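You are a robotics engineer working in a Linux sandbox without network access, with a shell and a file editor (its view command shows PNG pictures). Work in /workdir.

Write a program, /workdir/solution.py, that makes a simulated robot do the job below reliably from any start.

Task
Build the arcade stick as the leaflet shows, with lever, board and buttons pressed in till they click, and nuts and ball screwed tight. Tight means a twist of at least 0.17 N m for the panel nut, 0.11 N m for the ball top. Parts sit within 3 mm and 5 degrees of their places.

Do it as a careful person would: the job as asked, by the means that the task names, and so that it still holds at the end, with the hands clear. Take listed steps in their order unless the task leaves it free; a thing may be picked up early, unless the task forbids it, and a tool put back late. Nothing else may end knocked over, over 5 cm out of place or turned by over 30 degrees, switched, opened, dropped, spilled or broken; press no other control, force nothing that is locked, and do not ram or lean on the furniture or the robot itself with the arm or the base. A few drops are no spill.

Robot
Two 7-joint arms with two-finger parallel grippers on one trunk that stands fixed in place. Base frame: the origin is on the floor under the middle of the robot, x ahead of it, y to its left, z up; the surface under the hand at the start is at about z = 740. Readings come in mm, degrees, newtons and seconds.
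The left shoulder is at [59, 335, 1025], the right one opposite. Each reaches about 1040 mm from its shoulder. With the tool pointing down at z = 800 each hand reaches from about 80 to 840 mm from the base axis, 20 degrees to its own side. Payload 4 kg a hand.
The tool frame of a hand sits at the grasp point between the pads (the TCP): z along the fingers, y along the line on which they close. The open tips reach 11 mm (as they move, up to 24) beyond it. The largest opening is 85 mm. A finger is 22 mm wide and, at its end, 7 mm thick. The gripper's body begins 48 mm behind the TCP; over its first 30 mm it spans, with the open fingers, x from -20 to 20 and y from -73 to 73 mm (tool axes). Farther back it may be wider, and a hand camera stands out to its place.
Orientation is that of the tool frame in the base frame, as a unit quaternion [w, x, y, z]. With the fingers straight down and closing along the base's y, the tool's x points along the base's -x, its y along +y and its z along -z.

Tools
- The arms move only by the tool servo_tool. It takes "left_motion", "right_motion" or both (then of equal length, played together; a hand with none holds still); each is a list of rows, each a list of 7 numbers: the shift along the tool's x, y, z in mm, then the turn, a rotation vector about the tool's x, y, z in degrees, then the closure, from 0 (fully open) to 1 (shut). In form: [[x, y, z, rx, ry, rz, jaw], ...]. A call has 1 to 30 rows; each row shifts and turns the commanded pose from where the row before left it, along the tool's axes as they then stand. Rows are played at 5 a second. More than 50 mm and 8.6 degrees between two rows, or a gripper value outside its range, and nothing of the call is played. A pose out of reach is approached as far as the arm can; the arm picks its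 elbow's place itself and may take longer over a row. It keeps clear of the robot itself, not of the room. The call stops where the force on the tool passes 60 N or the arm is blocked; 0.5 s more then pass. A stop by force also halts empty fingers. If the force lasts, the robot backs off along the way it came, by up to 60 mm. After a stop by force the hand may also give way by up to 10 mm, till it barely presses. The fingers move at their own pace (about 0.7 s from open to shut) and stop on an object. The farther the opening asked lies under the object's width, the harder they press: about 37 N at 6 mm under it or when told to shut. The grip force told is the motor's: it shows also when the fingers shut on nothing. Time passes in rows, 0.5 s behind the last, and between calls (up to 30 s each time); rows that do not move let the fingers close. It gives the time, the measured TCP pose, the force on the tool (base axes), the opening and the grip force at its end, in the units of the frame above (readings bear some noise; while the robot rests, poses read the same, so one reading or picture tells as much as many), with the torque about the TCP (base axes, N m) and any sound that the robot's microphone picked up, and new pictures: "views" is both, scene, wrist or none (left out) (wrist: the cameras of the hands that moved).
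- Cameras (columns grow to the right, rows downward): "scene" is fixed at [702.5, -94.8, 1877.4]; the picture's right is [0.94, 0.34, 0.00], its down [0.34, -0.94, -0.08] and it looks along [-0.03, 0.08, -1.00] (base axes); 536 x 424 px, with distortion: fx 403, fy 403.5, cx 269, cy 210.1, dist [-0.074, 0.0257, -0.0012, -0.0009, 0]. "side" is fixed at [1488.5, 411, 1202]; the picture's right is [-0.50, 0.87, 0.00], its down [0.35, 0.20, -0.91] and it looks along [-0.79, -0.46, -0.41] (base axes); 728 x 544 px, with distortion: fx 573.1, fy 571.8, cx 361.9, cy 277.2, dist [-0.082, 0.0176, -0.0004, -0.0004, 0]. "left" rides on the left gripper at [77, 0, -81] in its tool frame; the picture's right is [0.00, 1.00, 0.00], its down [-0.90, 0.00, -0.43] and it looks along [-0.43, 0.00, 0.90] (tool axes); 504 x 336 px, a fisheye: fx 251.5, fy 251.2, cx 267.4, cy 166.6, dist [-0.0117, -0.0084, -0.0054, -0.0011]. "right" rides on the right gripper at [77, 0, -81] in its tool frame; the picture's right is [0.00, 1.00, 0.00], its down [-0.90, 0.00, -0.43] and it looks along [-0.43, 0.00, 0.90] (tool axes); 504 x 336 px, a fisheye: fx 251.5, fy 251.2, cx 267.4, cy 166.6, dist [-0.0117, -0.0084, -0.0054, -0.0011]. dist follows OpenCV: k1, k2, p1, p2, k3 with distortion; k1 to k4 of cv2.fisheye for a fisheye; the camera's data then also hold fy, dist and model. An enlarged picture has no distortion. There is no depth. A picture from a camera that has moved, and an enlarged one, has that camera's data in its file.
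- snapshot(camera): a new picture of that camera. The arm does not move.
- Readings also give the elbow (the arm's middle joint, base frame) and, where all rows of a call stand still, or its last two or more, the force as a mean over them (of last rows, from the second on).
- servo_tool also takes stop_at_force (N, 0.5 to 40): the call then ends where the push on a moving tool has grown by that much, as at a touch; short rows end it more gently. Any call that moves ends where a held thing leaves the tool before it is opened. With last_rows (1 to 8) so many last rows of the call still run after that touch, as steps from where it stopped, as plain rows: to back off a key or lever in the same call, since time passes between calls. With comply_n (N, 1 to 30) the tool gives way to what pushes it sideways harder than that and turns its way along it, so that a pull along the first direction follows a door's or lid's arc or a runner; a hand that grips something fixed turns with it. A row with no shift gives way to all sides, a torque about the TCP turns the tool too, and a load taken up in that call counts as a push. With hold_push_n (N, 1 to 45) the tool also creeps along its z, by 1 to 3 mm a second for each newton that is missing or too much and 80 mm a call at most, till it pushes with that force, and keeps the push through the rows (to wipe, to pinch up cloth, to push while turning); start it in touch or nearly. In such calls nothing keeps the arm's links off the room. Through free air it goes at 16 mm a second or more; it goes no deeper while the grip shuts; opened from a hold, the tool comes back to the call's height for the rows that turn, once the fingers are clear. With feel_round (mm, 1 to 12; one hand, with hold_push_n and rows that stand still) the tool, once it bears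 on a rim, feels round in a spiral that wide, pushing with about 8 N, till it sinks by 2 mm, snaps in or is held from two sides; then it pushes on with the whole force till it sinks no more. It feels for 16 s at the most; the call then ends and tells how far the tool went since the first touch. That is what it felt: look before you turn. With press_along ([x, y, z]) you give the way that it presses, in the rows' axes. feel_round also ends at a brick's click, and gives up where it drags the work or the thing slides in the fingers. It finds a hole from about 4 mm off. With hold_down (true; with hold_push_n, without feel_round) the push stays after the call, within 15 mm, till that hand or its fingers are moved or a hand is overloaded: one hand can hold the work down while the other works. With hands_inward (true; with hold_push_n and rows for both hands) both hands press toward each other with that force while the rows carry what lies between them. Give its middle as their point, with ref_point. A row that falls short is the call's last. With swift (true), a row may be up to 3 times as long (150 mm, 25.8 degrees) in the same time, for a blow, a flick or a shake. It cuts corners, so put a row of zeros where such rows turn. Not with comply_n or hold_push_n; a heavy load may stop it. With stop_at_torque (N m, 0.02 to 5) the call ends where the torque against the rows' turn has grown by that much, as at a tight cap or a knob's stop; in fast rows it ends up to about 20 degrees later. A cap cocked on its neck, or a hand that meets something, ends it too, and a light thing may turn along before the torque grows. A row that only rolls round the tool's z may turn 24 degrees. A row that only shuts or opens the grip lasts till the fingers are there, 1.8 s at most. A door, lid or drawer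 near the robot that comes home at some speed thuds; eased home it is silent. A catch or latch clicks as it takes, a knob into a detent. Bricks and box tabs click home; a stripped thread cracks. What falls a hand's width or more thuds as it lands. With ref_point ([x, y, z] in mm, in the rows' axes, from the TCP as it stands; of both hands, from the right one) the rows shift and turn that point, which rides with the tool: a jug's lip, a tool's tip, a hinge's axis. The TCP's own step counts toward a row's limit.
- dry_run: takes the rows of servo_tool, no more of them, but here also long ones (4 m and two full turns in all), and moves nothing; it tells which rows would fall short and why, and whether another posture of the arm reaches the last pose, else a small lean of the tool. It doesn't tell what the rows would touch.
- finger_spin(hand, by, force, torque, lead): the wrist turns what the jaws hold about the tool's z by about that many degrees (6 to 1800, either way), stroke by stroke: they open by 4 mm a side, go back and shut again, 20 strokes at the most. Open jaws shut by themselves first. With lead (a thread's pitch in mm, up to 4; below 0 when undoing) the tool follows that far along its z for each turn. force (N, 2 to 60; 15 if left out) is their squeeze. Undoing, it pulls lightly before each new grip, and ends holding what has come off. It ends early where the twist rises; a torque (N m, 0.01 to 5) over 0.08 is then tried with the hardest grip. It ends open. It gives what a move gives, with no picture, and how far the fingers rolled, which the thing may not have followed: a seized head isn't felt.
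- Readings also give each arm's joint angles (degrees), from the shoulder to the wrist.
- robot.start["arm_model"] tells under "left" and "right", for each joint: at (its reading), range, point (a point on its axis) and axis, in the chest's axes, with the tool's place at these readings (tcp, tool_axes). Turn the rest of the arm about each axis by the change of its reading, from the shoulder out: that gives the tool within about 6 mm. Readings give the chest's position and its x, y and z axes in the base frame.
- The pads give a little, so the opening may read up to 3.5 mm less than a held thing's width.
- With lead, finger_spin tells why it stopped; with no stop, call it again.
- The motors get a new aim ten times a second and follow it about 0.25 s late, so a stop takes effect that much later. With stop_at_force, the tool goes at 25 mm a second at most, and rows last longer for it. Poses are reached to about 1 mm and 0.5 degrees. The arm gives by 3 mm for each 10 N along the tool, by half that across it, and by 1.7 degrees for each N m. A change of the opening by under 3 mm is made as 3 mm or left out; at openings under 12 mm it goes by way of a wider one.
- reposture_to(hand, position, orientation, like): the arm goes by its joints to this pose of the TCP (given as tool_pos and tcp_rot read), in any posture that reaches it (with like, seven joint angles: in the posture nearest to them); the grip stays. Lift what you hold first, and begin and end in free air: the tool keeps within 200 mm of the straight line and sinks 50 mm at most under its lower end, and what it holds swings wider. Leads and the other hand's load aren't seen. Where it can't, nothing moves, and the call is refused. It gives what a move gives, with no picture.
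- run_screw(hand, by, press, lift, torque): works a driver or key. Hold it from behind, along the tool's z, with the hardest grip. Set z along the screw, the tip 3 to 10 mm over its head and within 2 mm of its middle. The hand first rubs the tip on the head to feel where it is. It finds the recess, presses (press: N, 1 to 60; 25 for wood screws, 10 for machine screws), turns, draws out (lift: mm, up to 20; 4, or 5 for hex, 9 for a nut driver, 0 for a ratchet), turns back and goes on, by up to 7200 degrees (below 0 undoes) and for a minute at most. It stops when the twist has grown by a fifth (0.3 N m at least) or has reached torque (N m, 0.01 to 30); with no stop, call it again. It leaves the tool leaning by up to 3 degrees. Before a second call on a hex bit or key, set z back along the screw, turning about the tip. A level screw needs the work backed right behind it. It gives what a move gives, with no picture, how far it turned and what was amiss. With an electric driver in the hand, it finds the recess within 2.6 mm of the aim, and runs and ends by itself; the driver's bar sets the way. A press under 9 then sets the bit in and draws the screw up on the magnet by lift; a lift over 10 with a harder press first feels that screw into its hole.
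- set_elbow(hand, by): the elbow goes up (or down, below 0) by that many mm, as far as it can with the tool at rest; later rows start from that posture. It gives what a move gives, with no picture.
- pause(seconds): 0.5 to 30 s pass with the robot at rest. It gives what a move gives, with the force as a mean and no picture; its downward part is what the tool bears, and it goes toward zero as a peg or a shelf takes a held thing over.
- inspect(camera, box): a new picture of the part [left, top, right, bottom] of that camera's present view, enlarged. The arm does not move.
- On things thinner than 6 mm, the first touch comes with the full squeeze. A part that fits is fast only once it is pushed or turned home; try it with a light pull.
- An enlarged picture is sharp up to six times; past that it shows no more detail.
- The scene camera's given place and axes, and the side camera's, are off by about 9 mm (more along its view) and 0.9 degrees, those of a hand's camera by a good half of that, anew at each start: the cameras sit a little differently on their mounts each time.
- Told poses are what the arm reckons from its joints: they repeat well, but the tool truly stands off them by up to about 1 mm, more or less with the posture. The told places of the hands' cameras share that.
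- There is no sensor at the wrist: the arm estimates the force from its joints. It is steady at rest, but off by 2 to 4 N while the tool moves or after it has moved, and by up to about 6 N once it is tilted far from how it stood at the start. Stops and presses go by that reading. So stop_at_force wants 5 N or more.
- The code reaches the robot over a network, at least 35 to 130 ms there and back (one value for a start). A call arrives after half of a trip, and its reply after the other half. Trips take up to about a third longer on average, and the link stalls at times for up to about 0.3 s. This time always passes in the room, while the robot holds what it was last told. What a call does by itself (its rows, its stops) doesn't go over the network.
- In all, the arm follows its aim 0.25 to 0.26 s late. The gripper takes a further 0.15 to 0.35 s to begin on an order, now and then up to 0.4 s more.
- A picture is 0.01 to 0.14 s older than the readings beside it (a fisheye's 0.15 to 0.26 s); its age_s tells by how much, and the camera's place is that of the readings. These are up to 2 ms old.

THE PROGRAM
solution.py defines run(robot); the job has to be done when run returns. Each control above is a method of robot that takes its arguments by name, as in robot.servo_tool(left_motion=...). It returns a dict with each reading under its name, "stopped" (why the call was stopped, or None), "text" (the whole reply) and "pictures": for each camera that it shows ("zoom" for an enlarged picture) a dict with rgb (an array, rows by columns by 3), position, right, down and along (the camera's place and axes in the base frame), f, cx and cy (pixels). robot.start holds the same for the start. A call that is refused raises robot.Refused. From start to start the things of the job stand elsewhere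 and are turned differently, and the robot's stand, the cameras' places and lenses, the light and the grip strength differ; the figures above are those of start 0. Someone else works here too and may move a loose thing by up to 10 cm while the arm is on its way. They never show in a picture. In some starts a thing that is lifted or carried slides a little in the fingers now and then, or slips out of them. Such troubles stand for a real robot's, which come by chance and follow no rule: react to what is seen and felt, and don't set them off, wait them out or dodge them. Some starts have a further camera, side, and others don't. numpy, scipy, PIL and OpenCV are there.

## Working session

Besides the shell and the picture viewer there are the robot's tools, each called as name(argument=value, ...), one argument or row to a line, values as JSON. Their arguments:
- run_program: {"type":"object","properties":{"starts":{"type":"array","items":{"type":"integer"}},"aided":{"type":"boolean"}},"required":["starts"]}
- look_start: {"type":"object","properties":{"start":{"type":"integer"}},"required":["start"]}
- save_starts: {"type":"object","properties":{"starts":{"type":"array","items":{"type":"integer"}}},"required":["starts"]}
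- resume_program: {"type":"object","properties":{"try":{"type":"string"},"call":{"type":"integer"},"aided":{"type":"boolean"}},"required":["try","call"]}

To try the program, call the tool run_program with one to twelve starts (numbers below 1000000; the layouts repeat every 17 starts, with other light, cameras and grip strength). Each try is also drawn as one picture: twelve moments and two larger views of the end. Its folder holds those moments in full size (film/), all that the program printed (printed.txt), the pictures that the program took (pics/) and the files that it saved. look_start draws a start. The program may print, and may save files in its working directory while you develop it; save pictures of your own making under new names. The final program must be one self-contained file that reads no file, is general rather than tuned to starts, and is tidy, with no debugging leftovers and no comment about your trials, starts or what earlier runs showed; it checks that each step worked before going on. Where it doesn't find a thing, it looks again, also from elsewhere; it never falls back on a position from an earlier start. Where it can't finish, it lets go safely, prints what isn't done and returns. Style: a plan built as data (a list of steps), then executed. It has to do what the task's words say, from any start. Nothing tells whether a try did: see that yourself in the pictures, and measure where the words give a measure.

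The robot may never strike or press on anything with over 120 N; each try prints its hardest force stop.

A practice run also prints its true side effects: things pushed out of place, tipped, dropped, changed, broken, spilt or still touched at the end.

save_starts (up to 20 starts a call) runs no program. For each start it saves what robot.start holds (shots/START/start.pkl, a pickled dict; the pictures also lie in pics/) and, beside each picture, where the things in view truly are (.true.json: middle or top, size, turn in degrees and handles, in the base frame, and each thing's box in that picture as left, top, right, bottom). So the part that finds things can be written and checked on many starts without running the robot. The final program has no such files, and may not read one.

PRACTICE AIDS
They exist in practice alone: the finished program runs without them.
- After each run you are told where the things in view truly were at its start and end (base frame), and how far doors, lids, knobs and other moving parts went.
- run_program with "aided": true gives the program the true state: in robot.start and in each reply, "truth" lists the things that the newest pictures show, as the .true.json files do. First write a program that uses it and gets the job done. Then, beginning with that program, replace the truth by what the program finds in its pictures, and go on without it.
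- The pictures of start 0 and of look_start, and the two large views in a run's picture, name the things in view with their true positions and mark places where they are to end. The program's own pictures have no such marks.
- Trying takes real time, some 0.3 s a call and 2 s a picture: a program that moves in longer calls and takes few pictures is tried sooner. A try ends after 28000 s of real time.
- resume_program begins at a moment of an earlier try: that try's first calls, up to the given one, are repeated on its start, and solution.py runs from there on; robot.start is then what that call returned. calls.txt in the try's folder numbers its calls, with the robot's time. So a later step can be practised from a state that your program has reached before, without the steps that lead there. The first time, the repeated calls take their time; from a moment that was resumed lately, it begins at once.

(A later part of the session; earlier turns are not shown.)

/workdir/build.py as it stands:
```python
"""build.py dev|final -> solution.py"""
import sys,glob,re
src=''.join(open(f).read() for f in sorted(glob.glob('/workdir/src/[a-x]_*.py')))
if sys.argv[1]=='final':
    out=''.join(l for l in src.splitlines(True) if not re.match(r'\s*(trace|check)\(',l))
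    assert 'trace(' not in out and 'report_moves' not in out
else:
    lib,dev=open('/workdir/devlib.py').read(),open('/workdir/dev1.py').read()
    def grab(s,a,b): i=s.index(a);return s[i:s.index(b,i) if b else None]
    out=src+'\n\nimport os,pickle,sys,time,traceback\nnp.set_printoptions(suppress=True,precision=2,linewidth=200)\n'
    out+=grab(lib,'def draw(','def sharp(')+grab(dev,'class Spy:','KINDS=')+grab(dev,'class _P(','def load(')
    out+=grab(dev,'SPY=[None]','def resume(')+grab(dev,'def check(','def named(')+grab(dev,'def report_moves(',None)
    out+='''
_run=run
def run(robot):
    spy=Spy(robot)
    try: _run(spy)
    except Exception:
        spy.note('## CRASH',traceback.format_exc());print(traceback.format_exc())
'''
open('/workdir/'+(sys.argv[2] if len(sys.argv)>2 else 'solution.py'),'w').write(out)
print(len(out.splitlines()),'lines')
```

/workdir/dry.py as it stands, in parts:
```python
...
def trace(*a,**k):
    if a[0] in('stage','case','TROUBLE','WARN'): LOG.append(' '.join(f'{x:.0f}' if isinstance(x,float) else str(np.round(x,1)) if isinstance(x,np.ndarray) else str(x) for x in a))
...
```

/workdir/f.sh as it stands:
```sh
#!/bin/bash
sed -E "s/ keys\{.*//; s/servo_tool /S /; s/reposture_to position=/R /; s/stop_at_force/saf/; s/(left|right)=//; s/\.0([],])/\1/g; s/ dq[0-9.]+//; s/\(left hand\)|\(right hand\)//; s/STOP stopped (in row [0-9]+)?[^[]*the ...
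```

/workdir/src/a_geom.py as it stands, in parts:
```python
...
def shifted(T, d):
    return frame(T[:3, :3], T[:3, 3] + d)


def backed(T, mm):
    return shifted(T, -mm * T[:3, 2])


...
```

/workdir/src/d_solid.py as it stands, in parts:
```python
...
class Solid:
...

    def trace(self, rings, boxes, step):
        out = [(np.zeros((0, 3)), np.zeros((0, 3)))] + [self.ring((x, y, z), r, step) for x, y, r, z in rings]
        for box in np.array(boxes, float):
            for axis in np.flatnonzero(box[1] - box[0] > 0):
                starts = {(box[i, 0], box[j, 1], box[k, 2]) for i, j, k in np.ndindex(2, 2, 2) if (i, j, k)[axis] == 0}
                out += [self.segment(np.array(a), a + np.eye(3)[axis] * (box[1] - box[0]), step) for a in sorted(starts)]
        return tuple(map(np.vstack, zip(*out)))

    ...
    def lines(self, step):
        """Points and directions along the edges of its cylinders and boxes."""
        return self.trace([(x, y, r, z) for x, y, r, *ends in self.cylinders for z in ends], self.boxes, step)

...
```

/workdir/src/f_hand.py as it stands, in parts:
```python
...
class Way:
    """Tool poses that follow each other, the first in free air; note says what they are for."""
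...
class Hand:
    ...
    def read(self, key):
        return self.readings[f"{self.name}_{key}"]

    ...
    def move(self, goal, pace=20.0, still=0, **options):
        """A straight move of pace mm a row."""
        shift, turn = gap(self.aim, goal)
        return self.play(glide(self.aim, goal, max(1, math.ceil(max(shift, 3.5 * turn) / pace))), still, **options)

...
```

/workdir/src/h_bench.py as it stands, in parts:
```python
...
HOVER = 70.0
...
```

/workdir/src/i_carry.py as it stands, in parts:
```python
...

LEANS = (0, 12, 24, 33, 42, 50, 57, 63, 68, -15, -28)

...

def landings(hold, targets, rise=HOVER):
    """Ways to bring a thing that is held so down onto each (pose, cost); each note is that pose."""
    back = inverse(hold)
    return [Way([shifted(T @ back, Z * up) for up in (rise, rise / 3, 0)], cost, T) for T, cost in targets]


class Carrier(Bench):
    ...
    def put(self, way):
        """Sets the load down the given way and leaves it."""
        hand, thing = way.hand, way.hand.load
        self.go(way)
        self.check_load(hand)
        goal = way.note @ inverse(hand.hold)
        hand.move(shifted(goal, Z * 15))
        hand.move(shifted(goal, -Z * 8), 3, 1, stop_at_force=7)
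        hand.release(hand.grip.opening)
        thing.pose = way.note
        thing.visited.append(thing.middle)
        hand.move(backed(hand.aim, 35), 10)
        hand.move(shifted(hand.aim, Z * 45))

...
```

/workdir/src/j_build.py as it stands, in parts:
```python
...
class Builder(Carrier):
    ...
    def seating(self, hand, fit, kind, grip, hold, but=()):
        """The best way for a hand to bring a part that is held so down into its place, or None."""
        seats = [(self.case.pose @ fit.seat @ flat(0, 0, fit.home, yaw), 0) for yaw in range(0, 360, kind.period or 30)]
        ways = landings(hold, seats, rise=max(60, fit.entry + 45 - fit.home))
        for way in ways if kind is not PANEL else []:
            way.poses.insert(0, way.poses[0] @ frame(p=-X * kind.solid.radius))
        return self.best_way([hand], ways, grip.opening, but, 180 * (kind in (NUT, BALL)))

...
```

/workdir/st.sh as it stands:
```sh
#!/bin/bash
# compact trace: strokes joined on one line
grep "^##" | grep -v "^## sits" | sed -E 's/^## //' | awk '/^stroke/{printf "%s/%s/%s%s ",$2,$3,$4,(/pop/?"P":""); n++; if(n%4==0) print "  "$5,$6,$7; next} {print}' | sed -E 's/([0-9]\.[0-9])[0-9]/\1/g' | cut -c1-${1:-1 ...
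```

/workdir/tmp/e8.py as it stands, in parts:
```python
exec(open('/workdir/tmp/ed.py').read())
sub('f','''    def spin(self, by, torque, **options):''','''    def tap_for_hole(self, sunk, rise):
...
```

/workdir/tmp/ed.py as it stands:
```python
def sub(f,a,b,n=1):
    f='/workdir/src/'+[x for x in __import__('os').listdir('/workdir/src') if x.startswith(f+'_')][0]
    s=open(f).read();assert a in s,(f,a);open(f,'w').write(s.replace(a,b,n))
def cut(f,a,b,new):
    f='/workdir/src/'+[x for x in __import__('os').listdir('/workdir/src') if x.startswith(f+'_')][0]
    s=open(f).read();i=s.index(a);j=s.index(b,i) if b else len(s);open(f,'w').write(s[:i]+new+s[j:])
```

```bash
cd /workdir && cat > tmp/e1.py <<'E'
exec(open('/workdir/tmp/ed.py').read())
sub('d','def trace(self','def contours(self')
sub('d','self.trace(','self.contours(',2)
sub('i','''    return [Way([shifted(T @ back, Z * up) for up in (rise, rise / 3, 0)], cost, T) for T, cost in targets]''','''    return [Way([shifted(T @ back, Z * rise), backed(T @ back, retreat), shifted(T @ back, Z * rise / 3), T @ back], cost, T)
            for T, cost in targets]''')
sub('i','def landings(hold, targets, rise=HOVER):','def landings(hold, targets, rise=HOVER, retreat=RETREAT):')
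sub('i','LEANS = (','RETREAT = 35.0\nLEANS = (')
sub('i','hand.move(backed(hand.aim, 35), 10)','hand.move(backed(hand.aim, RETREAT), 10)')
sub('j','ways = landings(hold, seats, rise=max(60, fit.entry + 45 - fit.home))','ways = landings(hold, seats, max(60, fit.entry + 45 - fit.home), 0)')
E
python3 tmp/e1.py; OMP_NUM_THREADS=1 OPENBLAS_NUM_THREADS=1 timeout 560 python3 dry.py "range(17)"; python3 build.py final tmp/final.py;python3 build.py dev
```

```text
0 ok cpu15 calls558 nut small yellow small slide:case lever lever slide:leaflet board small slide:leaflet
1 ok cpu19 calls567 blue small slide:case slide:leaflet lever lever board small small ball slide:leaflet
2 ok cpu12 calls537 slide:case lever lever board nut yellow small small
3 ok cpu16 calls575 ball slide:case slide:leaflet lever lever board nut small small small slide:leaflet
4 ok cpu13 calls581 dust yellow slide:case slide:leaflet lever lever board red green small small slide:leaflet
5 ok cpu14 calls563 small blue slide:case lever lever board green small ball
6 ok cpu13 calls522 small slide:case lever lever board small
7 ok cpu12 calls529 slide:case lever board small small sleeve ball
8 ok cpu15 calls539 slide:case lever lever board small small small small
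9 ok cpu18 calls578 red slide:case slide:leaflet lever lever board yellow small small small slide:leaflet
10 ok cpu12 calls515 sleeve small slide:case lever slide:leaflet board small slide:leaflet
11 ok cpu10 calls527 small slide:case lever lever board small
12 ok cpu12 calls539 small slide:case slide:leaflet lever lever board nut small slide:leaflet
13 ok cpu17 calls573 nut green slide:case lever lever board small small small ball
14 ok cpu17 calls554 green blue slide:case slide:leaflet lever lever board small small slide:leaflet
15 ok cpu16 calls553 red blue slide:case lever board small small small
16 ok cpu23 calls577 small green slide:case slide:leaflet lever lever small small small small slide:leaflet
2113 lines
2223 lines
```

run_program(
  starts=[100,101,102,103],
)

```text
start 100: the program ran to its end; ended at 2174 s after 1052 calls; force stops 0; side effects: none; picture: runs/050_start100/film.png
truly, at the start (base frame, mm): arcade stick case middle [670.0, 95.0, 773.0], turned 180.0 degrees; top panel middle [981.0, 162.0, 754.0], turned 170.0 degrees; shaft sleeve middle [297.0, -48.0, 760.0], turned 50.0 degrees; dust cover middle [491.0, 199.0, 746.0], turned 22.0 degrees; lever unit middle [866.0, -32.0, 766.0], turned 37.0 degrees; encoder board middle [1004.0, 19.0, 746.0], turned 9.0 degrees; arcade button middle [477.0, 17.0, 757.0], turned -85.0 degrees; arcade button middle [432.0, -77.0, 757.0], turned -101.0 degrees; arcade button middle [551.0, 258.0, 757.0], turned 91.0 degrees; arcade button middle [641.0, -65.0, 757.0], turned 80.0 degrees; arcade button middle [398.0, -14.0, 757.0], turned 179.0 degrees; arcade button middle [338.0, -114.0, 757.0], turned 140.0 degrees; arcade button middle [638.0, 265.0, 757.0], turned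 77.0 degrees; arcade button middle [491.0, 123.0, 757.0], turned 52.0 degrees; small button middle [396.0, 155.0, 753.0], turned 99.0 degrees; small button middle [715.0, 225.0, 753.0], turned -138.0 degrees
truly, at the end (base frame, mm): arcade stick case middle [573.0, 81.0, 773.0], turned -136.0 degrees; top panel middle [572.0, 81.0, 792.0], turned -136.0 degrees; shaft sleeve middle [616.0, 156.0, 804.0], turned 125.0 degrees; dust cover middle [616.0, 156.0, 800.0], turned 37.0 degrees; lever unit middle [616.0, 155.0, 792.0], turned -136.0 degrees; encoder board middle [653.0, 100.0, 760.0], turned 44.0 degrees; arcade button middle [575.0, 107.0, 785.0], turned -128.0 degrees; arcade button middle [547.0, 136.0, 785.0], turned -59.0 degrees; arcade button middle [556.0, 71.0, 785.0], turned 46.0 degrees; arcade button middle [528.0, 100.0, 785.0], turned 158.0 degrees; arcade button middle [500.0, 73.0, 785.0], turned 159.0 degrees; arcade button middle [528.0, 44.0, 785.0], turned -178.0 degrees; arcade button middle [467.0, 51.0, 785.0], turned 61.0 degrees; arcade button middle [495.0, 22.0, 785.0], turned -146.0 degrees; small button middle [597.0, 28.0, 785.0], turned -149.0 degrees; small button middle [569.0, 1.0, 785.0], turned -132.0 degrees

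start 101: the program ran to its end; ended at 1451 s after 859 calls; force stops 0; side effects: none; picture: runs/050_start101/film.png
truly, at the start (base frame, mm): arcade stick case middle [648.0, -48.0, 773.0], turned 178.0 degrees; top panel middle [974.0, -136.0, 754.0], turned -173.0 degrees; shaft sleeve middle [611.0, -182.0, 760.0], turned 28.0 degrees; dust cover middle [311.0, 36.0, 746.0], turned 136.0 degrees; lever unit middle [970.0, -353.0, 766.0], turned 69.0 degrees; encoder board middle [543.0, -188.0, 746.0], turned 104.0 degrees; arcade button middle [357.0, -69.0, 757.0], turned 112.0 degrees; arcade button middle [433.0, -169.0, 757.0], turned -21.0 degrees; arcade button middle [458.0, -3.0, 757.0], turned 120.0 degrees; arcade button middle [289.0, -32.0, 757.0], turned -126.0 degrees; arcade button middle [250.0, -115.0, 757.0], turned 124.0 degrees; arcade button middle [641.0, 118.0, 757.0], turned -11.0 degrees; arcade button middle [285.0, -186.0, 757.0], turned -14.0 degrees; arcade button middle [319.0, -304.0, 757.0], turned -52.0 degrees; small button middle [464.0, -95.0, 753.0], turned -55.0 degrees; small button middle [783.0, -191.0, 753.0], turned -24.0 degrees
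truly, at the end (base frame, mm): arcade stick case middle [535.0, 7.0, 773.0], turned 146.0 degrees; top panel middle [974.0, -136.0, 754.0], turned -173.0 degrees; shaft sleeve middle [611.0, -182.0, 760.0], turned 28.0 degrees; dust cover middle [311.0, 36.0, 746.0], turned 136.0 degrees; lever unit middle [617.0, -19.0, 792.0], turned 146.0 degrees; encoder board middle [543.0, -188.0, 746.0], turned 104.0 degrees; arcade button middle [357.0, -69.0, 757.0], turned 112.0 degrees; arcade button middle [433.0, -169.0, 757.0], turned -21.0 degrees; arcade button middle [370.0, 196.0, 757.0], turned 90.0 degrees; arcade button middle [289.0, -32.0, 757.0], turned -126.0 degrees; arcade button middle [250.0, -115.0, 757.0], turned 124.0 degrees; arcade button middle [641.0, 118.0, 757.0], turned -11.0 degrees; arcade button middle [285.0, -186.0, 757.0], turned -14.0 degrees; arcade button middle [319.0, -304.0, 757.0], turned -52.0 degrees; small button middle [249.0, 151.0, 757.0], turned 47.0 degrees; small button middle [783.0, -191.0, 753.0], turned -24.0 degrees
set the case out: the small button is not where it was
fit the board: the board is not where it was
fit the board: the green button is nowhere to be seen
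fit the board: the green button is nowhere to be seen
fit the board: the green button is nowhere to be seen
fit the board: the green button is nowhere to be seen
fit the board: the green button is nowhere to be seen
fit the board: the green button is nowhere to be seen
fit the board: the green button is nowhere to be seen
Stopped at 'fit the board': it went wrong 8 times.
Not done: fit the board, fit the panel, fit the nut (2 of them), fit the red button (2 of them), fit the yellow button (2 of them), fit the green button (2 of them), fit the blue button (2 of them), fit the small button (2 of them), fit the sleeve, fit the dust cover, fit the ball, put the leaflet back

start 102: the program ran to its end; ended at 2202 s after 1029 calls; force stops 0; side effects: none; picture: runs/050_start102/film.png
truly, at the start (base frame, mm): arcade stick case middle [716.0, 86.0, 773.0], turned 82.0 degrees; top panel middle [988.0, 1.0, 754.0], turned -180.0 degrees; shaft sleeve middle [503.0, 50.0, 760.0], turned -108.0 degrees; dust cover middle [311.0, -90.0, 746.0], turned 42.0 degrees; lever unit middle [810.0, -151.0, 766.0], turned 115.0 degrees; encoder board middle [1046.0, -307.0, 746.0], turned 132.0 degrees; arcade button middle [362.0, -230.0, 757.0], turned 89.0 degrees; arcade button middle [555.0, 111.0, 757.0], turned 160.0 degrees; arcade button middle [362.0, -16.0, 757.0], turned 12.0 degrees; arcade button middle [247.0, -71.0, 757.0], turned -68.0 degrees; arcade button middle [348.0, 265.0, 757.0], turned -119.0 degrees; arcade button middle [261.0, 159.0, 757.0], turned -170.0 degrees; arcade button middle [417.0, 77.0, 757.0], turned -134.0 degrees; arcade button middle [464.0, -129.0, 757.0], turned -101.0 degrees; small button middle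 [495.0, 138.0, 753.0], turned 71.0 degrees; small button middle [573.0, 22.0, 753.0], turned 77.0 degrees
truly, at the end (base frame, mm): arcade stick case middle [648.0, 202.0, 773.0], turned 91.0 degrees; top panel middle [648.0, 203.0, 792.0], turned 91.0 degrees; shaft sleeve middle [672.0, 121.0, 805.0], turned -132.0 degrees; dust cover middle [673.0, 120.0, 800.0], turned 49.0 degrees; lever unit middle [673.0, 121.0, 792.0], turned 91.0 degrees; encoder board middle [607.0, 132.0, 760.0], turned -89.0 degrees; arcade button middle [665.0, 183.0, 785.0], turned -149.0 degrees; arcade button middle [705.0, 183.0, 785.0], turned 170.0 degrees; arcade button middle [692.0, 222.0, 785.0], turned 100.0 degrees; arcade button middle [652.0, 222.0, 785.0], turned -97.0 degrees; arcade button middle [691.0, 261.0, 785.0], turned -88.0 degrees; arcade button middle [651.0, 261.0, 785.0], turned -167.0 degrees; arcade button middle [698.0, 300.0, 785.0], turned -83.0 degrees; arcade button middle [658.0, 300.0, 785.0], turned -68.0 degrees; small button middle [592.0, 221.0, 785.0], turned -150.0 degrees; small button middle [591.0, 260.0, 785.0], turned -153.0 degrees
find the parts: the right camera's views of a button don't agree
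set the case out: the case did not slide
fit the small button: the small button is not where it was

start 103: the program ran to its end; ended at 5157 s after 2836 calls; force stops 0; side effects: none; picture: runs/050_start103/film.png
truly, at the start (base frame, mm): arcade stick case middle [670.0, 95.0, 773.0], turned 180.0 degrees; top panel middle [964.0, 155.0, 754.0], turned -163.0 degrees; shaft sleeve middle [228.0, 108.0, 760.0], turned -24.0 degrees; dust cover middle [567.0, 303.0, 746.0], turned -116.0 degrees; lever unit middle [965.0, -228.0, 766.0], turned -14.0 degrees; encoder board middle [754.0, -62.0, 746.0], turned 43.0 degrees; arcade button middle [444.0, 313.0, 757.0], turned 88.0 degrees; arcade button middle [443.0, -62.0, 757.0], turned 68.0 degrees; arcade button middle [385.0, 138.0, 757.0], turned 80.0 degrees; arcade button middle [466.0, 82.0, 757.0], turned -145.0 degrees; arcade button middle [376.0, 255.0, 757.0], turned 67.0 degrees; arcade button middle [613.0, -85.0, 757.0], turned 97.0 degrees; arcade button middle [239.0, -41.0, 757.0], turned 171.0 degrees; arcade button middle [307.0, 28.0, 757.0], turned 31.0 degrees; small button middle [371.0, -13.0, 753.0], turned -159.0 degrees; small button middle [574.0, -37.0, 753.0], turned -180.0 degrees
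truly, at the end (base frame, mm): arcade stick case middle [579.0, 156.0, 773.0], turned -175.0 degrees; top panel middle [579.0, 156.0, 792.0], turned -175.0 degrees; shaft sleeve middle [658.0, 187.0, 804.0], turned -63.0 degrees; dust cover middle [659.0, 187.0, 800.0], turned -108.0 degrees; lever unit middle [659.0, 187.0, 792.0], turned 95.0 degrees; encoder board middle [653.0, 120.0, 760.0], turned -175.0 degrees; arcade button middle [593.0, 214.0, 785.0], turned 92.0 degrees; arcade button middle [597.0, 175.0, 785.0], turned 106.0 degrees; arcade button middle [555.0, 198.0, 785.0], turned 121.0 degrees; arcade button middle [559.0, 158.0, 785.0], turned 105.0 degrees; arcade button middle [517.0, 194.0, 785.0], turned 103.0 degrees; arcade button middle [520.0, 154.0, 785.0], turned 71.0 degrees; arcade button middle [481.0, 157.0, 785.0], turned -96.0 degrees; arcade button middle [477.0, 197.0, 785.0], turned 92.0 degrees; small button middle [526.0, 94.0, 785.0], turned -145.0 degrees; small button middle [565.0, 98.0, 785.0], turned -132.0 degrees
set the case out: the nut has slipped out of the fingers
fit the lever: the lever has slipped out of the fingers
fit the ball: the lever has come out of its clips
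fit the ball: the lever has come out of its clips
fit the ball: the lever has come out of its clips
fit the ball: the lever has come out of its clips
fit the ball: the lever has come out of its clips
fit the ball: the lever has come out of its clips
fit the ball: the lever has come out of its clips
fit the ball: the lever has come out of its clips
Stopped at 'fit the ball': it went wrong 8 times.
Not done: fit the ball, put the leaflet back
```

```bash
cd /workdir && cp solution.py tmp/solution_050.py; for s in 100 101 102 103; do grep -h "^## calibrated" runs/050_start$s/log.txt; done; for s in 100 102; do echo == $s; n=$(grep -n "took ball" runs/050_start$s/log.txt | tail -1 | cut -d: -f1); tail -n +$n runs/050_start$s/log.txt | ./st.sh | cut -c1-150; done; echo == 103; n=$(grep -n "checkpoint s19" runs/050_start103/log.txt | tail -1 | cut -d: -f1); tail -n +$n runs/050_start103/log.txt | ./st.sh | cut -c1-150 | head -75
```

```text
## calibrated left [3 0 9 0 3 0 3 0] 2 0.98 [ 5.77 -0.75 3.01] [-0.14 -0.05 -0.02]
## calibrated right [3 0 9 0 3 0 2 1] 2 0.96 [ 1.77 6.32 -3.52] [-0.61 -0.14 0.01]
## calibrated left [2 3 0 0 9 2 1] 4 0.81 [-0.35 0.78 -9.51] [-0.18 -0.1  0.03]
## calibrated right [2 3 0 0 9 2 2] 4 1.14 [-2.94 3.8 -0.12] [-0.37 0.08 0.03]
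## calibrated left [0 0 1 6 3 3 1 0] 3 0.93 [ 1.27 -5.44 -5.3 ] [-0.12 0.52 0.21]
## calibrated right [0 0 0 0 3 2 0 0] 3 0.51 [1.77 4.12 1.24] [-0.15 0.13 0.01]
## calibrated left [0 0 0 9 3 0 1 0] 3 0.93 [ 1.21 -6.73 -3.88] [-0.35 0.52 0.09]
## calibrated right [0 0 0 9 3 0 2 0] 3 0.85 [ 0.13 3.09 -3.39] [-0.38 0.36 0.17]
## calibrated left [2 1 0 3 0 0 0 9] 7 1.39 [-2.68 -2.77 -8.33] [0.31 0.08 0.1 ]
## calibrated right [2 2 0 3 0 1 0 9] 7 1.32 [-7.44 2.3 -5.02] [-0.21 0.43 0.46]
== 100
took ball 33.5 35
locate case 0.8 [0.4 0.6 3.0] 0.0 v096
seat 0.8 [-0.2 -0.3 0. ] [573.5 80.5] -136.3 v097
load ball 0.9 0.9 [0.4 0.0 0. ] [-0. -0. -0.] v098
tap [0. 0. 0.] [ 0.4 -0.0 0.1 ] [ 2.6 -0.1 1.2]
built ball 0.9 [0.0 0.3 3.1] [] v099
0.3/1.3/1.2 -0.2/0.0/2.1 -0.2/-0.3/1.3 0.0/0.4/0.8   [616.2 154.7 862.6
0.2/-0.2/1.2 -0.0/-0.1/1.4 -0.0/-2.4/0.8 0.0/1.9/1.1   [616.3 154.6 861.6
-0.0/-0.0/0.6 -0.1/-0.1/0.0 0.0/-1.5/0.1 0.3/0.4/0.1   [616.3 154.7 860.6
0.1/0.5/1.3 0.0/0.6/1.0 0.2/-0.1/0.2 0.0/0.7/0.4   [616.4 154.8 859.6
0.2/0.6/1.2 -0.2/-0.9/0.0 -0.1/-1.2/0.7 -0.4/0.5/0.4   [616.6 154.7 858.6
-0.1/1.2/2.6 -0.1/-0.0/2.7 0.2/-1.4/2.5 0.1/0.4/2.2   [616.4 154.8 858.
built ball 0.9 [-0.2 0.3 -0.3] [] v100
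0.0/0.4/1.5 0.0/0.6/0.3 -0.0/-1.3/1.2 0.2/0.1/0.2   [616.4 154.8 858.
built ball 0.9 [-0.2 0.4 -0.6] [] v101
0.4/0.6/0.0 0.0/-0.7/2.2 0.1/-0.7/0.5 -0.1/0.7/0.8   [616.5 154.8 858.
built ball 0.9 [-0.1 0.3 -0.6] [] v102
0.1/-0.2/0.7 -0.0/-0.4/1.9 0.0/0.0/0.8 0.0/1.2/0.0   [616.5 154.7 858.
built ball 0.9 [-0.0 0.4 -0.4] [] v103
0.3/1.0/0.3 -0.0/0.2/1.5 -0.0/-1.7/1.2 0.0/0.7/0.8   [616.6 154.5 858.
built ball 0.9 [-0.1 0.4 -0.4] [] v104
-0.1/1.4/0.6 -0.0/0.4/1.6 0.2/-0.7/0.0 -0.1/-0.1/0.1   [616.5 154.7 858.
0.0/-1.6/0.0 0.0/-1.3/1.9 -0.1/-1.6/0.8 0.0/-0.8/0.1   [616.5 154.6 858.
spun 2.0 the twist at the wrist rose to the torque asked for []
built ball 0.9 [-0.0 -0.0 -0.8] [] v105
checkpoint s20 1049
checkpoint s21 1049
== 102
took ball 34.8 35
locate case 0.8 [ 0.9 -0.2 2.8] 0.1 v090
seat 0.8 [-0.8 -0.7 0. ] [647.1 202.1] 91.6 v091
load ball 0.9 1.0 [ 0.2 -0.2 -0. ] [-0. -0. 0.] v092
tap [0. 0. 0.] [-0.0 -0.6 -0.4 ] [-1.6 0.3 -0.2]
built ball 0.9 [-0.9 0.0 3.3] [] v093
-0.3/-3.0/1.5 0.2/2.5/1.1 0.1/4.1/1.3 -0.0/0.5/1.7   [672.8 120.7 863.1
-0.3/-0.7/2.1 0.0/2.6/0.8 0.3/-0.1/1.2 -0.2/-0.4/1.6   [672.6 120.9 862.1
0.1/0.3/1.6 0.2/0.7/1.0 0.2/-0.9/1.0 -0.1/0.1/1.5   [672.4 120.7 861.1
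-0.3/0.2/1.4 -0.0/2.2/1.9 -0.1/-0.3/2.0 -0.0/-0.6/1.9   [672.4 120.7 860.1
-0.0/-1.5/0.4 -0.0/-0.5/1.0 -0.0/-0.1/1.8 0.1/-1.6/0.3   [672.4 120.7 859.1
-0.1/-0.2/0.7 -0.0/3.2/1.9 0.1/0.6/0.0 -0.3/-1.3/1.7   [672.4 120.9 858.5
built ball 0.9 [-0.5 -0.3 -1.2 ] [] v094
-0.5/0.8/1.3 -0.2/1.4/0.7 -0.1/0.7/0.0 0.1/1.7/0.8   [672.6 121.1 858.5
spun 1.0 the twist at the wrist rose to the torque asked for []
built ball 0.8 [-1.0 0.8 -2.4 ] [] v095
checkpoint s20 1017
pinched leaflet 2.8 [0.6 1.2 2.7]
checkpoint s21 1027
== 103
checkpoint s19 850
locate case 0.7 [0.9 0.7 3.3] 0.0 v092
seat 0.8 [-1.1 0.4 0. ] [577.6 156.9] -175.0 v093
touch [ 0.6 -0.1 0.6]
pressed [-1.3 2.2 16.6] [ 0.3 -0.3 -0.5] ['pop', 'snap']
locate ball 0.9 [-1.5 -0.4 0. ] 0.0 v094
took ball 34.3 35
locate case 0.8 [ 1.4 -0.4 3.3] 0.0 v095
seat 0.9 [-0.8 -0.3 0. ] [578.3 156.0] -175.1 v096
load ball 0.8 0.5 [-0.0 0.0 -0. ] [-0. 0. 0.] v097
tap [0. 0. 0.] [ 0.1 -0.1 0.1 ] [0.7 0.5 0.7]
built ball 0.9 [-0.0 0.1 2.8] [] v098
-0.1/0.5/1.7 0.0/1.1/1.4 -0.1/-0.2/0.9 0.0/-0.5/1.9   [658.0 186.9 862.7
0.0/0.5/1.8 -0.3/0.9/1.9 -0.1/-0.0/1.3 -0.0/-0.2/1.8   [658.2 186.9 861.7
0.1/0.4/1.3 -0.1/1.1/0.3 -0.0/-0.1/1.1 -0.0/-1.4/0.0   [658.2 186.9 860.7
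-0.0/-0.6/0.5 -0.1/2.7/1.4 -0.1/-0.3/1.4 0.1/-2.0/0.6   [658.3 186.9 859.7
-0.1/-1.4/0.6 -0.0/1.2/1.3 -0.1/0.8/1.0 -0.1/-1.6/2.0   [658.4 186.9 858.7
0.0/1.1/0.6 0.2/2.1/1.3 0.0/0.0/0.4 -0.2/-0.1/1.2   [658.3 186.8 858.1
built ball 0.9 [-0.2 -0.1 -0.8] [] v099
-0.3/0.1/0.8P -0.1/1.3/0.3P -0.0/0.7/0.1P 0.0/-0.8/0.6P   [658.2 186.9 858.1
built ball 0.9 [-0.1 -0.1 -0.9] ['pop', 'snap'] v100
-0.0/0.9/2.7P 0.0/2.3/1.0P 0.0/0.7/1.7P 0.0/0.7/2.5P   [658.1 186.9 858.1
built ball 0.9 [-0.1 -0.1 -0.8] ['pop', 'snap', 'pop', 'snap'] v101
-0.0/-0.0/1.4P -0.4/2.0/0.1P -0.2/0.3/0.6P -0.2/-1.1/1.5P   [658.3 187.0 858.1
built ball 0.9 [-0.1 -0.1 -0.7] ['pop', 'snap', 'pop', 'snap', 'pop', 'snap'] v102
-0.1/-1.1/2.1P -0.2/1.1/1.7P -0.2/0.2/1.8P -0.4/-0.9/2.9P   [658.4 187.0 858.1
-0.1/1.6/20.5P -0.1/1.2/20.2P -0.0/1.1/20.0P -0.0/-1.0/20.2P   [658.4 186.8 858.1
-0.1/0.5/16.9P 0.1/0.3/17.4P -0.1/-0.1/17.3P 0.3/-1.1/17.6P   [658.3 186.7 859.0]
0.4/0.7/17.4P 0.2/-1.0/17.3P -0.0/-1.4/17.0P 0.1/0.6/17.2P   [658.2 186.7 859.9]
0.3/2.0/17.4P 0.0/0.4/16.9P 0.8/-1.8/17.2P 0.2/-0.0/17.5P   [658.5 186.7 860.8]
-0.1/2.2/17.1P -0.2/0.3/17.6P 0.2/0.0/17.3P 0.4/0.0/16.7P   [658.7 187.0 861.7]
-0.5/0.8/17.4P 0.5/0.9/17.2P 0.0/-0.7/17.3P -0.1/0.2/17.4P   [659.0 187.1 862.7
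TROUBLE fit the ball the lever has come out of its clips 
load ball 0.9 2.7 [ 0.1 -0.  2.2 ] [ 0. -0. -0.] v103
load ball 0.9 -1.3 [-0.8 -0.0 0. ] [ 0. -0. -0.] v104
survey [] 
locate case 0.7 [0.9 1.1 3.3] 0.4 v105
seat 0.7 [ 0.0 -0.6 0. ] [578.6 156.5] -175.0 v106
touch [-0.4 -0.3 -0.3]
pressed [-4.  1.2 18.1] [-0.7 -0.3 -0.5] ['pop', 'snap']
locate ball 0.9 [-0.5 -0.1 0. ] 0.0 v107
took ball 34.0 35
locate case 0.8 [-0.0 0.1 2.9] 0.0 v108
seat 0.8 [-0.0 -0.5 0. ] [578.4 156.1] -175.0 v109
load ball 0.8 1.1 [ 0.2 -0.0 -0.1 ] [ 0. -0. 0.] v110
tap [0. 0. 0.] [ 0.5 0.0 -0. ] [-2.1 0.1 1. ]
built ball 0.8 [-1.0 -0.2 1.9] [] v111
0.3/1.7/1.3 0.0/1.9/0.9 -0.2/-0.2/1.3 -0.3/0.2/1.6   [658.0 187.0 862.4
-0.1/0.0/0.9 -0.1/1.4/1.0 -0.3/0.1/1.1 -0.0/-0.8/0.7   [658.2 186.8 861.4
0.1/1.3/1.4 -0.1/0.8/1.3 -0.1/0.9/1.5 0.0/-0.9/1.8   [658.3 186.7 860.4
-0.1/0.0/1.5 -0.0/2.0/0.5 -0.2/0.8/0.8 -0.0/0.1/1.0   [658.4 186.7 859.4
-0.2/-0.8/0.5 0.0/1.6/0.2 0.1/0.8/0.0 0.1/-0.8/0.7   [658.2 186.8 858.4
0.0/-1.1/1.2 0.0/1.4/1.7 0.0/1.2/1.4 0.0/-1.7/2.5   [658.2 186.8 857.8
built ball 0.9 [-0.0 -0.1 -0.7] [] v112
0.0/-1.9/0.6P -0.3/1.9/0.2P 0.0/0.2/1.4P -0.0/0.0/1.1P   [658.3 186.9 857.8
-0.0/0.5/17.9P 0.0/1.5/17.7P -0.2/0.5/17.1P 0.0/-0.4/17.6P   [658.3 187.0 857.8
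0.3/2.0/17.1P -0.2/-2.5/17.6P 0.2/-2.3/16.8P -0.1/-2.4/17.2P   [658.2 187.1 858.7]
0.3/0.7/16.7P 0.3/-0.8/17.1P 0.1/-2.4/17.6P -0.1/0.3/17.5P   [658.2 186.8 859.6]
-0.2/0.7/17.0P 0.0/-0.8/17.5P 0.0/-2.6/17.4P 0.1/1.8/16.9P   [658.3 186.8 860.5]
0.3/-0.2/17.6P 0.1/-0.5/16.9P 0.0/-0.3/17.8P 0.3/-0.2/17.1P   [658.2 186.7 861.4]
-0.0/1.8/19.1P 0.5/-0.6/18.9P 0.1/-1.9/19.1P -0.4/-0.6/18.7P   [658.5 186.6 862.4
TROUBLE fit the ball the lever has come out of its clips 
load ball 0.9 2.5 [-0.2  0.1 2.1] [0.1 0.  0. ] v113
load ball 0.9 -1.0 [-0.6 -0.2 0.2 ] [ 0.1 -0.  0. ] v114
survey [] 
locate case 0.8 [0.8 1.4 3.5] 0.4 v115
seat 0.7 [-0.0 -0.6 0. ] [578.3 156.8] -175.0 v116
touch [-0.1 -0.3 -0.4]
pressed [-4.8 1.5 17.4] [-0.0 -0.3 -0.6] ['pop', 'snap']
locate ball 0.9 [1.7 2.0 0. ] 0.0 v117
took ball 34.3 35
locate case 0.8 [-0.0 0.1  2.9] 0.0 v118
seat 0.9 [-0.0 -0.6  0. ] [578.3 156.3] -175.0 v119
load ball 0.8 0.7 [-0.1 -0.2 0. ] [-0. -0. 0.] v120
tap [0. 0. 0.] [ 0.1 -0.1 -0.4 ] [-2. -0.4 0.1]
```

View /workdir/runs/050_start100/film.png

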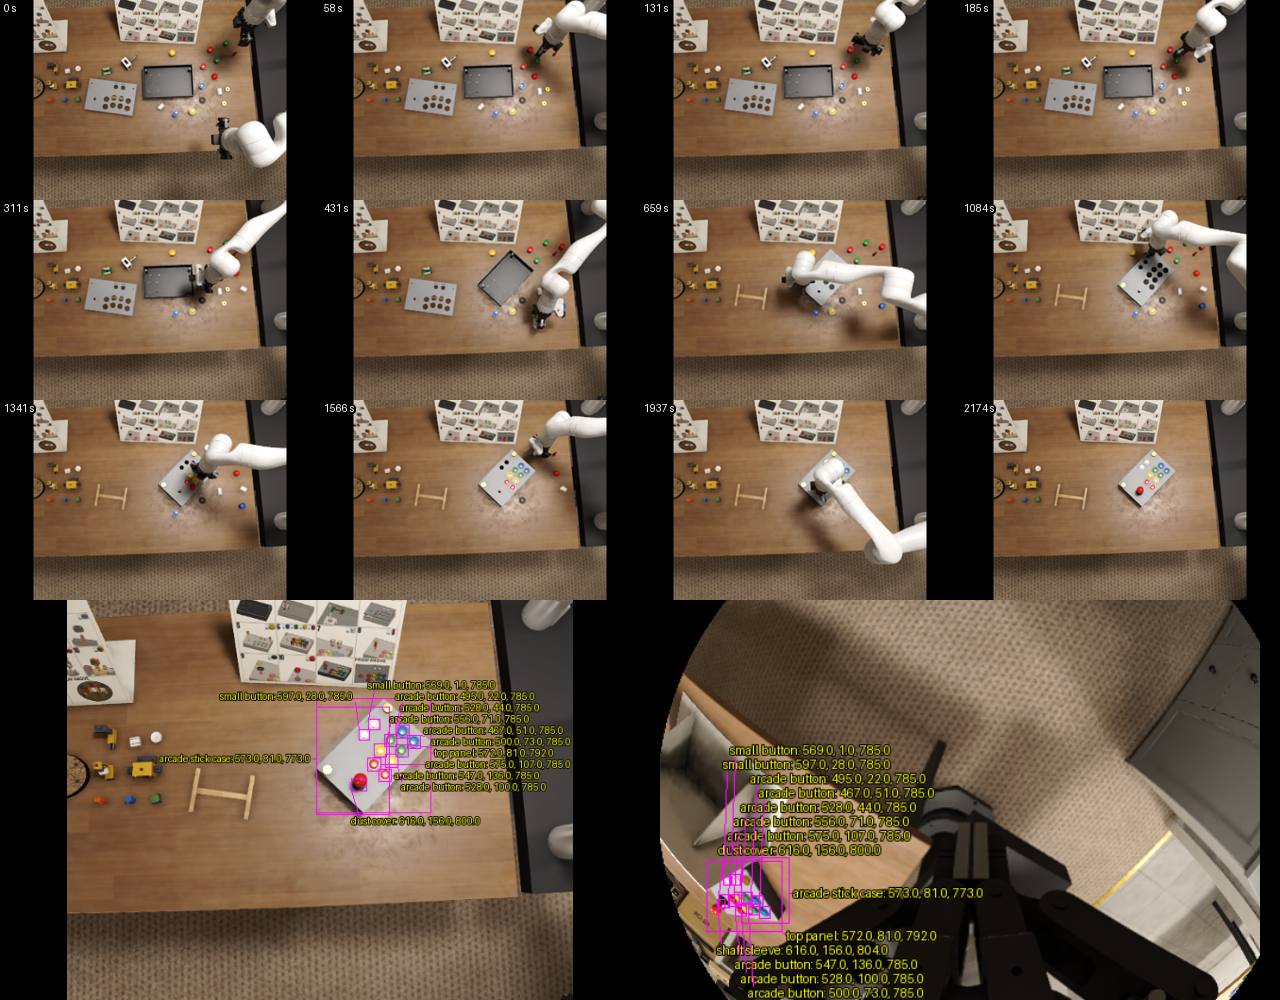

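```bash
cd /workdir && L=runs/050_start103/log.txt; grep -n "heard: pop\|heard: snap" $L | grep -v "^.*##" | ./f.sh 175 | sed -n '12,44p'; n=$(grep -n "heard: pop" $L | head -1 | cut -d: -f1); echo; sed -n "$((n-6)),$((n+4))p" $L | ./f.sh 190;  n=$(grep -n "heard: pop" $L | sed -n 2p | cut -d: -f1); echo; sed -n "$((n-8)),$((n+4))p" $L | ./f.sh 190
```

```text
982:793 t1824.7 S 6r[-0.4,-2,5,0,0,0]j1.00 -> l [525.6,95.2,825.6] F[-5.2,1.4,39.9] M[0.44,-0.12,0.12] w0.0 g25.7  ['heard: snap']
1049:843 t1925.7 S 10r[0,0,0,0,0,0]j1.00 hold_push_n=9 feel_round=4 press_along=[-0, 0, 1] -> l [659.1,187.2,853] F[2.7,0.1,6.8] M[-0.05,0.3,0.09] w18.9 g36.1  ['the left tool
1076:862 t1969.2 S 6r[-0.7,0.2,5,0,0,0]j1.00 -> l [657.7,187.5,859.4] F[-1.9,0.8,17.3] M[0.16,0.27,0.16] w0.0 g25.8  ['heard: snap']
1219:972 t2146.2 S 4r[0,0,0,0,-0,80]j0.60 -> l [658.4,187.2,857.9] F[-0.3,-0.3,-1.3] M[0.07,0,0.12] w34.8 g0.8  ['heard: pop']
1222:974 t2148.7 S 4r[0,0,0,-0,-0,80]j0.60 -> l [658.1,187.1,858.7] F[-0.8,-1.2,0] M[0.11,0,0.17] w34.3 g0.3  ['heard: snap']
1239:987 t2168.2 S 4r[0,0,0,0,-0,80]j0.60 -> l [658.4,187.1,858] F[-1.2,-1.8,-2.6] M[0.31,-0.15,0.25] w34.8 g2.7  ['heard: pop']
1242:989 t2170.6 S 4r[0,0,0,-0,-0,80]j0.60 -> l [657.9,187.2,858.8] F[-1,-2.5,-0.9] M[0.35,-0.08,0.11] w34.0 g1.0  ['heard: snap']
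1259:1002 t2189.9 S 4r[0,0,0,0,-0,80]j0.60 -> l [658.7,187.4,857.9] F[-0.2,-0.1,-0.1] M[0.03,-0.08,0.04] w34.8 g1.4  ['heard: pop']
1262:1004 t2192.4 S 4r[0,0,0,-0,-0,80]j0.60 -> l [658.7,187,858.2] F[-1.7,-1.1,0.2] M[0.07,-0.03,-0.03] w34.3 g0.1  ['heard: snap']
1279:1017 t2211.9 S 4r[0,0,0,0,-0,80]j0.60 -> l [658.8,187.4,858] F[-1.4,0.5,-2.6] M[0.02,-0.14,0.17] w34.8 g2.1  ['heard: pop']
1434:1137 t2413.4 S 6r[-0.6,-0.5,5,0,0,0]j1.00 -> l [657.5,187.2,859.4] F[-5.2,1.8,18.2] M[-0.04,0.19,0.02] w0.0 g26.0  ['heard: snap']
1577:1247 t2589.5 S 4r[0,0,0,-0,0,80]j0.60 -> l [658.6,187,857.5] F[-2.2,0.9,-0.5] M[-0.1,-0.27,-0.03] w34.3 g0.6  ['heard: pop']
1733:1368 t2785.3 S 6r[-0.5,-0.4,5,0,0,0]j1.00 -> l [658,187.5,859.3] F[-6,1.6,18.4] M[0.16,-0.13,0.04] w0.0 g26.2  ['heard: snap']
1956:1538 t3049.2 S 4r[0,0,0,0,0,80]j0.60 -> l [658.7,187,859.5] F[-1.7,0.6,-0.2] M[0.04,-0.15,0.05] w34.3 g0.1  ['heard: pop']
2112:1659 t3249.5 S 6r[-0.6,-0.9,5,0,0,0]j1.00 -> l [657.8,187.2,859.5] F[-6.1,1.7,18.2] M[0.16,-0.16,0.02] w0.0 g25.9  ['heard: snap']
2238:1756 t3407.2 S 4r[0,0,0,0,-0,80]j0.60 -> l [658.7,186.9,858.2] F[-1.9,0.5,0.1] M[0.03,-0.29,-0.02] w34.8 g0.7  ['heard: pop']
2391:1875 t3605.9 S 6r[-0.3,-0.6,5,0,0,0]j1.00 -> l [657.7,187.8,859.6] F[-4.5,1.2,18.3] M[0.15,0.07,0.1] w0.0 g25.5  ['heard: snap']
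2534:1985 t3784.5 S 4r[0,0,0,0,0,80]j0.60 -> l [658.8,187,858.5] F[-2,1.4,0] M[-0.2,-0.3,-0.1] w34.8 g1.2  ['heard: pop']
2690:2106 t3981.3 S 6r[-0.9,-0.2,5,0,0,0]j1.00 -> l [657.7,188.1,859.7] F[-6.3,0.2,17.8] M[0.27,-0.14,0.06] w0.0 g28.4  ['heard: snap']
2873:2246 t4201.4 S 4r[0,0,0,0,-0,80]j0.60 -> l [658.4,186.6,857.8] F[-2.4,0.5,-0.3] M[0.1,-0.32,0.26] w34.0 g0.1  ['heard: pop']
3029:2367 t4401.2 S 6r[-0.3,-0.3,5,0,0,0]j1.00 -> l [658,188.5,859.6] F[-8.2,3.3,17.4] M[-0.07,-0.1,0.2] w0.0 g25.7  ['heard: snap']
3195:2494 t4603.7 S 4r[0,0,0,0,-0,80]j0.60 -> l [658.8,187.4,858.1] F[-3,-1,-0.1] M[0.17,-0.27,0.07] w34.0 g0.4  ['heard: pop']
3348:2613 t4802.6 S 6r[-0.4,-0.5,5,0,0,0]j1.00 -> l [658,187.7,859.7] F[-6.4,1.2,20] M[0.1,-0.12,0.11] w0.0 g25.5  ['heard: snap']
3514:2740 t5004.2 S 4r[0,0,0,0,0,80]j0.60 -> l [658.8,187.6,858.9] F[-2.1,0,-1] M[0.05,-0.21,0.18] w34.3 g2.0  ['heard: pop']

839 tNone inspect camera=left box=[211, 157, 335, 281] pic138
## load dust cover 0.82 -0.91 [-0.43 0.1 -0. ] [-0.05 -1.04 0. ] v090
840 t1904.8 S 2r[20,0.2,15.1,0,1,0.2]j1.00 -> l [658.3,186.9,893.4] F[-1.2,0.3,0.8] M[0.05,0.01,0] w18.9 g36.0  
841 t1906.0 S 3r[-0.4,0,24,0,0,0]j1.00 -> l [657.5,187.1,869.1] F[-0.5,-0.4,1.3] M[0.17,0.03,0.05] w18.9 g35.7  
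842 t1908.5 S 18r[-0.8,0,48.6,0,0,0]j1.00 saf=7 -> l [657.9,186.6,852.6] F[0.4,0.2,2.4] M[0.1,0.15,0.02] w18.9 g35.6 STOPF in row 9
## down 31.10 [ 0.37 -0.35]
843 t1925.7 S 10r[0,0,0,0,0,0]j1.00 hold_push_n=9 feel_round=4 press_along=[-0, 0, 1] -> l [659.1,187.2,853] F[2.7,0.1,6.8] M[-0.05,0.3,0.09] w18.9 g36.1  ['the left tool went since the firs
## felt 31.50 [1.57 0.25]
844 t1927.0 S 12r[-0.7,0.1,32.5,0,0,0]j1.00 saf=7 -> l [658.4,187.9,853.4] F[1,-0.2,1.3] M[0.13,0.21,0.09] w18.9 g35.5 STOPF in row 3
## down 31.90 [0.87 0.95]
845 t1939.6 S 10r[0,0,0,0,0,0]j1.00 hold_push_n=9 feel_round=4 press_along=[-0, 0, 1] -> l [656.4,190,821.1] F[-0.7,-0.8,1.8] M[0.18,0.04,0.04] w18.4 g35.7 STOP stopped in row 10 : it sank a

965 t2134.4 S 1r[0,0,0,0,0,0]j0.42 -> l [658,187.1,857.6] F[-0.7,0.4,-2.2] M[0.1,0.02,0.05] w49.1 g0.0  
966 t2135.3 S 1r[0,0,0,0,0,0]j0.42 -> l [658.1,187.1,857.8] F[-0.7,0.4,-2.2] M[0.09,0.01,0.05] w49.1 g0.0  
967 tNone inspect camera=left box=[202, 156, 345, 299] pic147
## built ball 0.95 [-0.23 -0.12 -0.87] [] v099
968 t2136.9 S 1r[0,0,0,0,0,0]j0.53 -> l [658.1,187.2,857.7] F[-0.7,0.3,-2.2] M[0.1,0.01,0.05] w40.5 g0.1  
969 t2142.3 S 14r[0,0,0,0,0,-320]j0.53 -> l [658.5,186.8,857.9] F[-0.6,-0.4,-1.3] M[0.18,-0.02,0.11] w40.5 g0.1  
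970 t2143.3 S 2r[0,0,0,0,-0,-0]j0.53 -> l [658.4,186.7,858.6] F[-0.3,-1.1,-1.8] M[0.3,0.02,0.1] w40.5 g0.1  
971 t2144.6 S 1r[0,0,0,0,0,0]j0.60 -> l [658.4,186.7,858.6] F[-0.3,-1,-1.9] M[0.3,0.02,0.09] w34.3 g0.1  
972 t2146.2 S 4r[0,0,0,0,-0,80]j0.60 -> l [658.4,187.2,857.9] F[-0.3,-0.3,-1.3] M[0.07,0,0.12] w34.8 g0.8  ['heard: pop']
## stroke -0.31 0.10 0.80 [658.25 186.74 858.1 ] ['pop']
973 t2147.1 S 1r[0,-0.2,0,0,0,0]j0.60 -> l [658.4,187.4,857.9] F[0,-0.2,-1.3] M[0.06,-0.02,0.12] w34.8 g0.8  
974 t2148.7 S 4r[0,0,0,-0,-0,80]j0.60 -> l [658.1,187.1,858.7] F[-0.8,-1.2,0] M[0.11,0,0.17] w34.3 g0.3  ['heard: snap']
## stroke -0.10 1.39 0.30 [658.17 186.87 858.1 ] ['pop', 'snap']
```

```bash
cd /workdir && grep "^##" runs/050_start101/log.txt | cut -c1-190 | head -48;  grep "^##" runs/050_start102/log.txt | grep -B3 -A3 TROUBLE | cut -c1-190
```

```text
## survey ['green button'] 
## calibrated left [2 3 0 0 9 2 1] 4 0.81 [-0.35 0.78 -9.51] [-0.18 -0.1  0.03]
## calibrated right [2 3 0 0 9 2 2] 4 1.14 [-2.94 3.8 -0.12] [-0.37 0.08 0.03]
## survey ['green button']  leaflet>14@[697, -347, 873]u case>13@[650, -49, 773]u lever>13@[975, -356, 766]l board>16@[240, -115, 746]u sleeve>13@[612, -184, 760]u dust cover>15@[311, 36, 74
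## survey ['green button'] 
## survey ['green button'] 
## look round 320 -330 ['green button'] v001
## look round 320 0 ['green button'] v002
## look round 320 330 ['green button'] v003
## look round 560 -330 ['green button'] v004
## look round 560 0 [] v005
## checkpoint s1 128
## case ('right', array([-120.,  60.]), np.float64(29.999999999999996)) ['ball', 'small button', 'yellow button']
## stage ball right 35 [ 0. 0. -1.] [ 0. 0. -1.] [280.02 209.99 757.3 ]
## locate ball 0.99 [-2.91 -1.02 0. ] 0.00 v006
## took ball 34.50 35
## load ball 0.94 1.04 [ 0.26 0.07 -0.1 ] [0. 0. 0.] v007
## stage small button right 28 [ 0. 0. -1.] [-0. 0. -1.] [353.06 195.  751.59]
## locate small button 0.81 [ 22.63 -24.52  0. ] 165.71 v008
## stage small button right 28 [ 0.27 -0.38 -0.88] [-0.73 0.42 -0.54] [250.07 134.96 740. ]
## lost small button 0.24 v009
## TROUBLE set the case out the small button is not where it was 
## survey ['green button']  ball>228@[282, 212, 757]u small button>82@[415, -32, 753]l
## survey ['green button'] 
## look round 320 -330 ['green button'] v010
## look round 320 0 ['green button'] v011
## look round 320 330 ['green button'] v012
## look round 560 -330 ['green button'] v013
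## look round 560 0 [] v014
## case ('right', array([-120.,  60.]), np.float64(29.999999999999996)) ['small button', 'yellow button']
## stage small button right 40.75 [ 0. 0. -1.] [-0. -0. -1.] [355.33 188.47 751.59]
## locate small button 0.80 [ 28.98 -19.75  0. ] 167.21 v015
## stage small button right 28 [ 0.35 -0.31 -0.88] [-0.73 0.42 -0.54] [250.07 149.96 740. ]
## locate small button 0.79 [ 0.15 -0.49 0. ] 0.08 v016
## took small button 27.20 28
## load small button 0.75 -1.62 [-1.14 0.03 0.42] [-0.04 -0.98 0.1 ] v017
## stage yellow button right 34 [ 0. 0. -1.] [ 0. 0. -1.] [370. 195. 740.]
## locate yellow button 0.93 [-0.46 -1.08 0. ] 0.00 v018
## took yellow button 33.10 34
## load yellow button 0.84 0.09 [-0.55 -0.31 0.5 ] [ 0.03 -0.09 0.01] v019
## locate case 0.82 [-1.75 0.68 0.02] 0.14 v020
## pinched case 4.00 [-1.6 -1.8 -0.6]
## locate case 0.86 [ 2.61 -1.37 0.66] 0.30 v021
## checkpoint s2 257
## pinched leaflet 2.90 [ 0.6 -1.1 1.3]
## stage lever right 54.15 [ 0.66 0.11 -0.74] [-0.33 0.58 -0.74] [476. 240. 766.]
## locate lever 0.75 [-5.01 2.15 0. ] 0.25 v022
## took lever 52.40 54.15
## survey [] 
## calibrated left [0 0 1 6 3 3 1 0] 3 0.93 [ 1.27 -5.44 -5.3 ] [-0.12 0.52 0.21]
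## calibrated right [0 0 0 0 3 2 0 0] 3 0.51 [1.77 4.12 1.24] [-0.15 0.13 0.01]
## TROUBLE find the parts the right camera's views of a button don't agree 
## survey []  blue button>95@[457, 182, 757]u
## calibrated left [0 0 0 9 3 0 1 0] 3 0.93 [ 1.21 -6.73 -3.88] [-0.35 0.52 0.09]
## calibrated right [0 0 0 9 3 0 2 0] 3 0.85 [ 0.13 3.09 -3.39] [-0.38 0.36 0.17]
--
## load red button 0.83 -0.58 [-0.57 0.1  0.6 ] [ 0.21 -0.15 -0. ] v005
## locate case 0.85 [2.28 4.54 0.63] 1.24 v006
## pinched case 4.00 [-0.2 0. -0.3]
## TROUBLE set the case out the case did not slide 
## survey []  case>132@[653, 200, 773]u small button>155@[350, 93, 753]l red button>174@[487, -47, 757]u
## case None []
## checkpoint s2 232
--
## checkpoint s16 776
## stage small button left 28 [-0.23 -0.41 -0.88] [ 0.42 0.73 -0.54] [429.96 -30.07 740. ]
## lost small button 0.38 v072
## TROUBLE fit the small button the small button is not where it was 
## survey []  leaflet>54@[618, -359, 873]u
## locate small button 0.78 [1.54 0.15 0. ] 0.00 v073
## took small button 27.20 28
```

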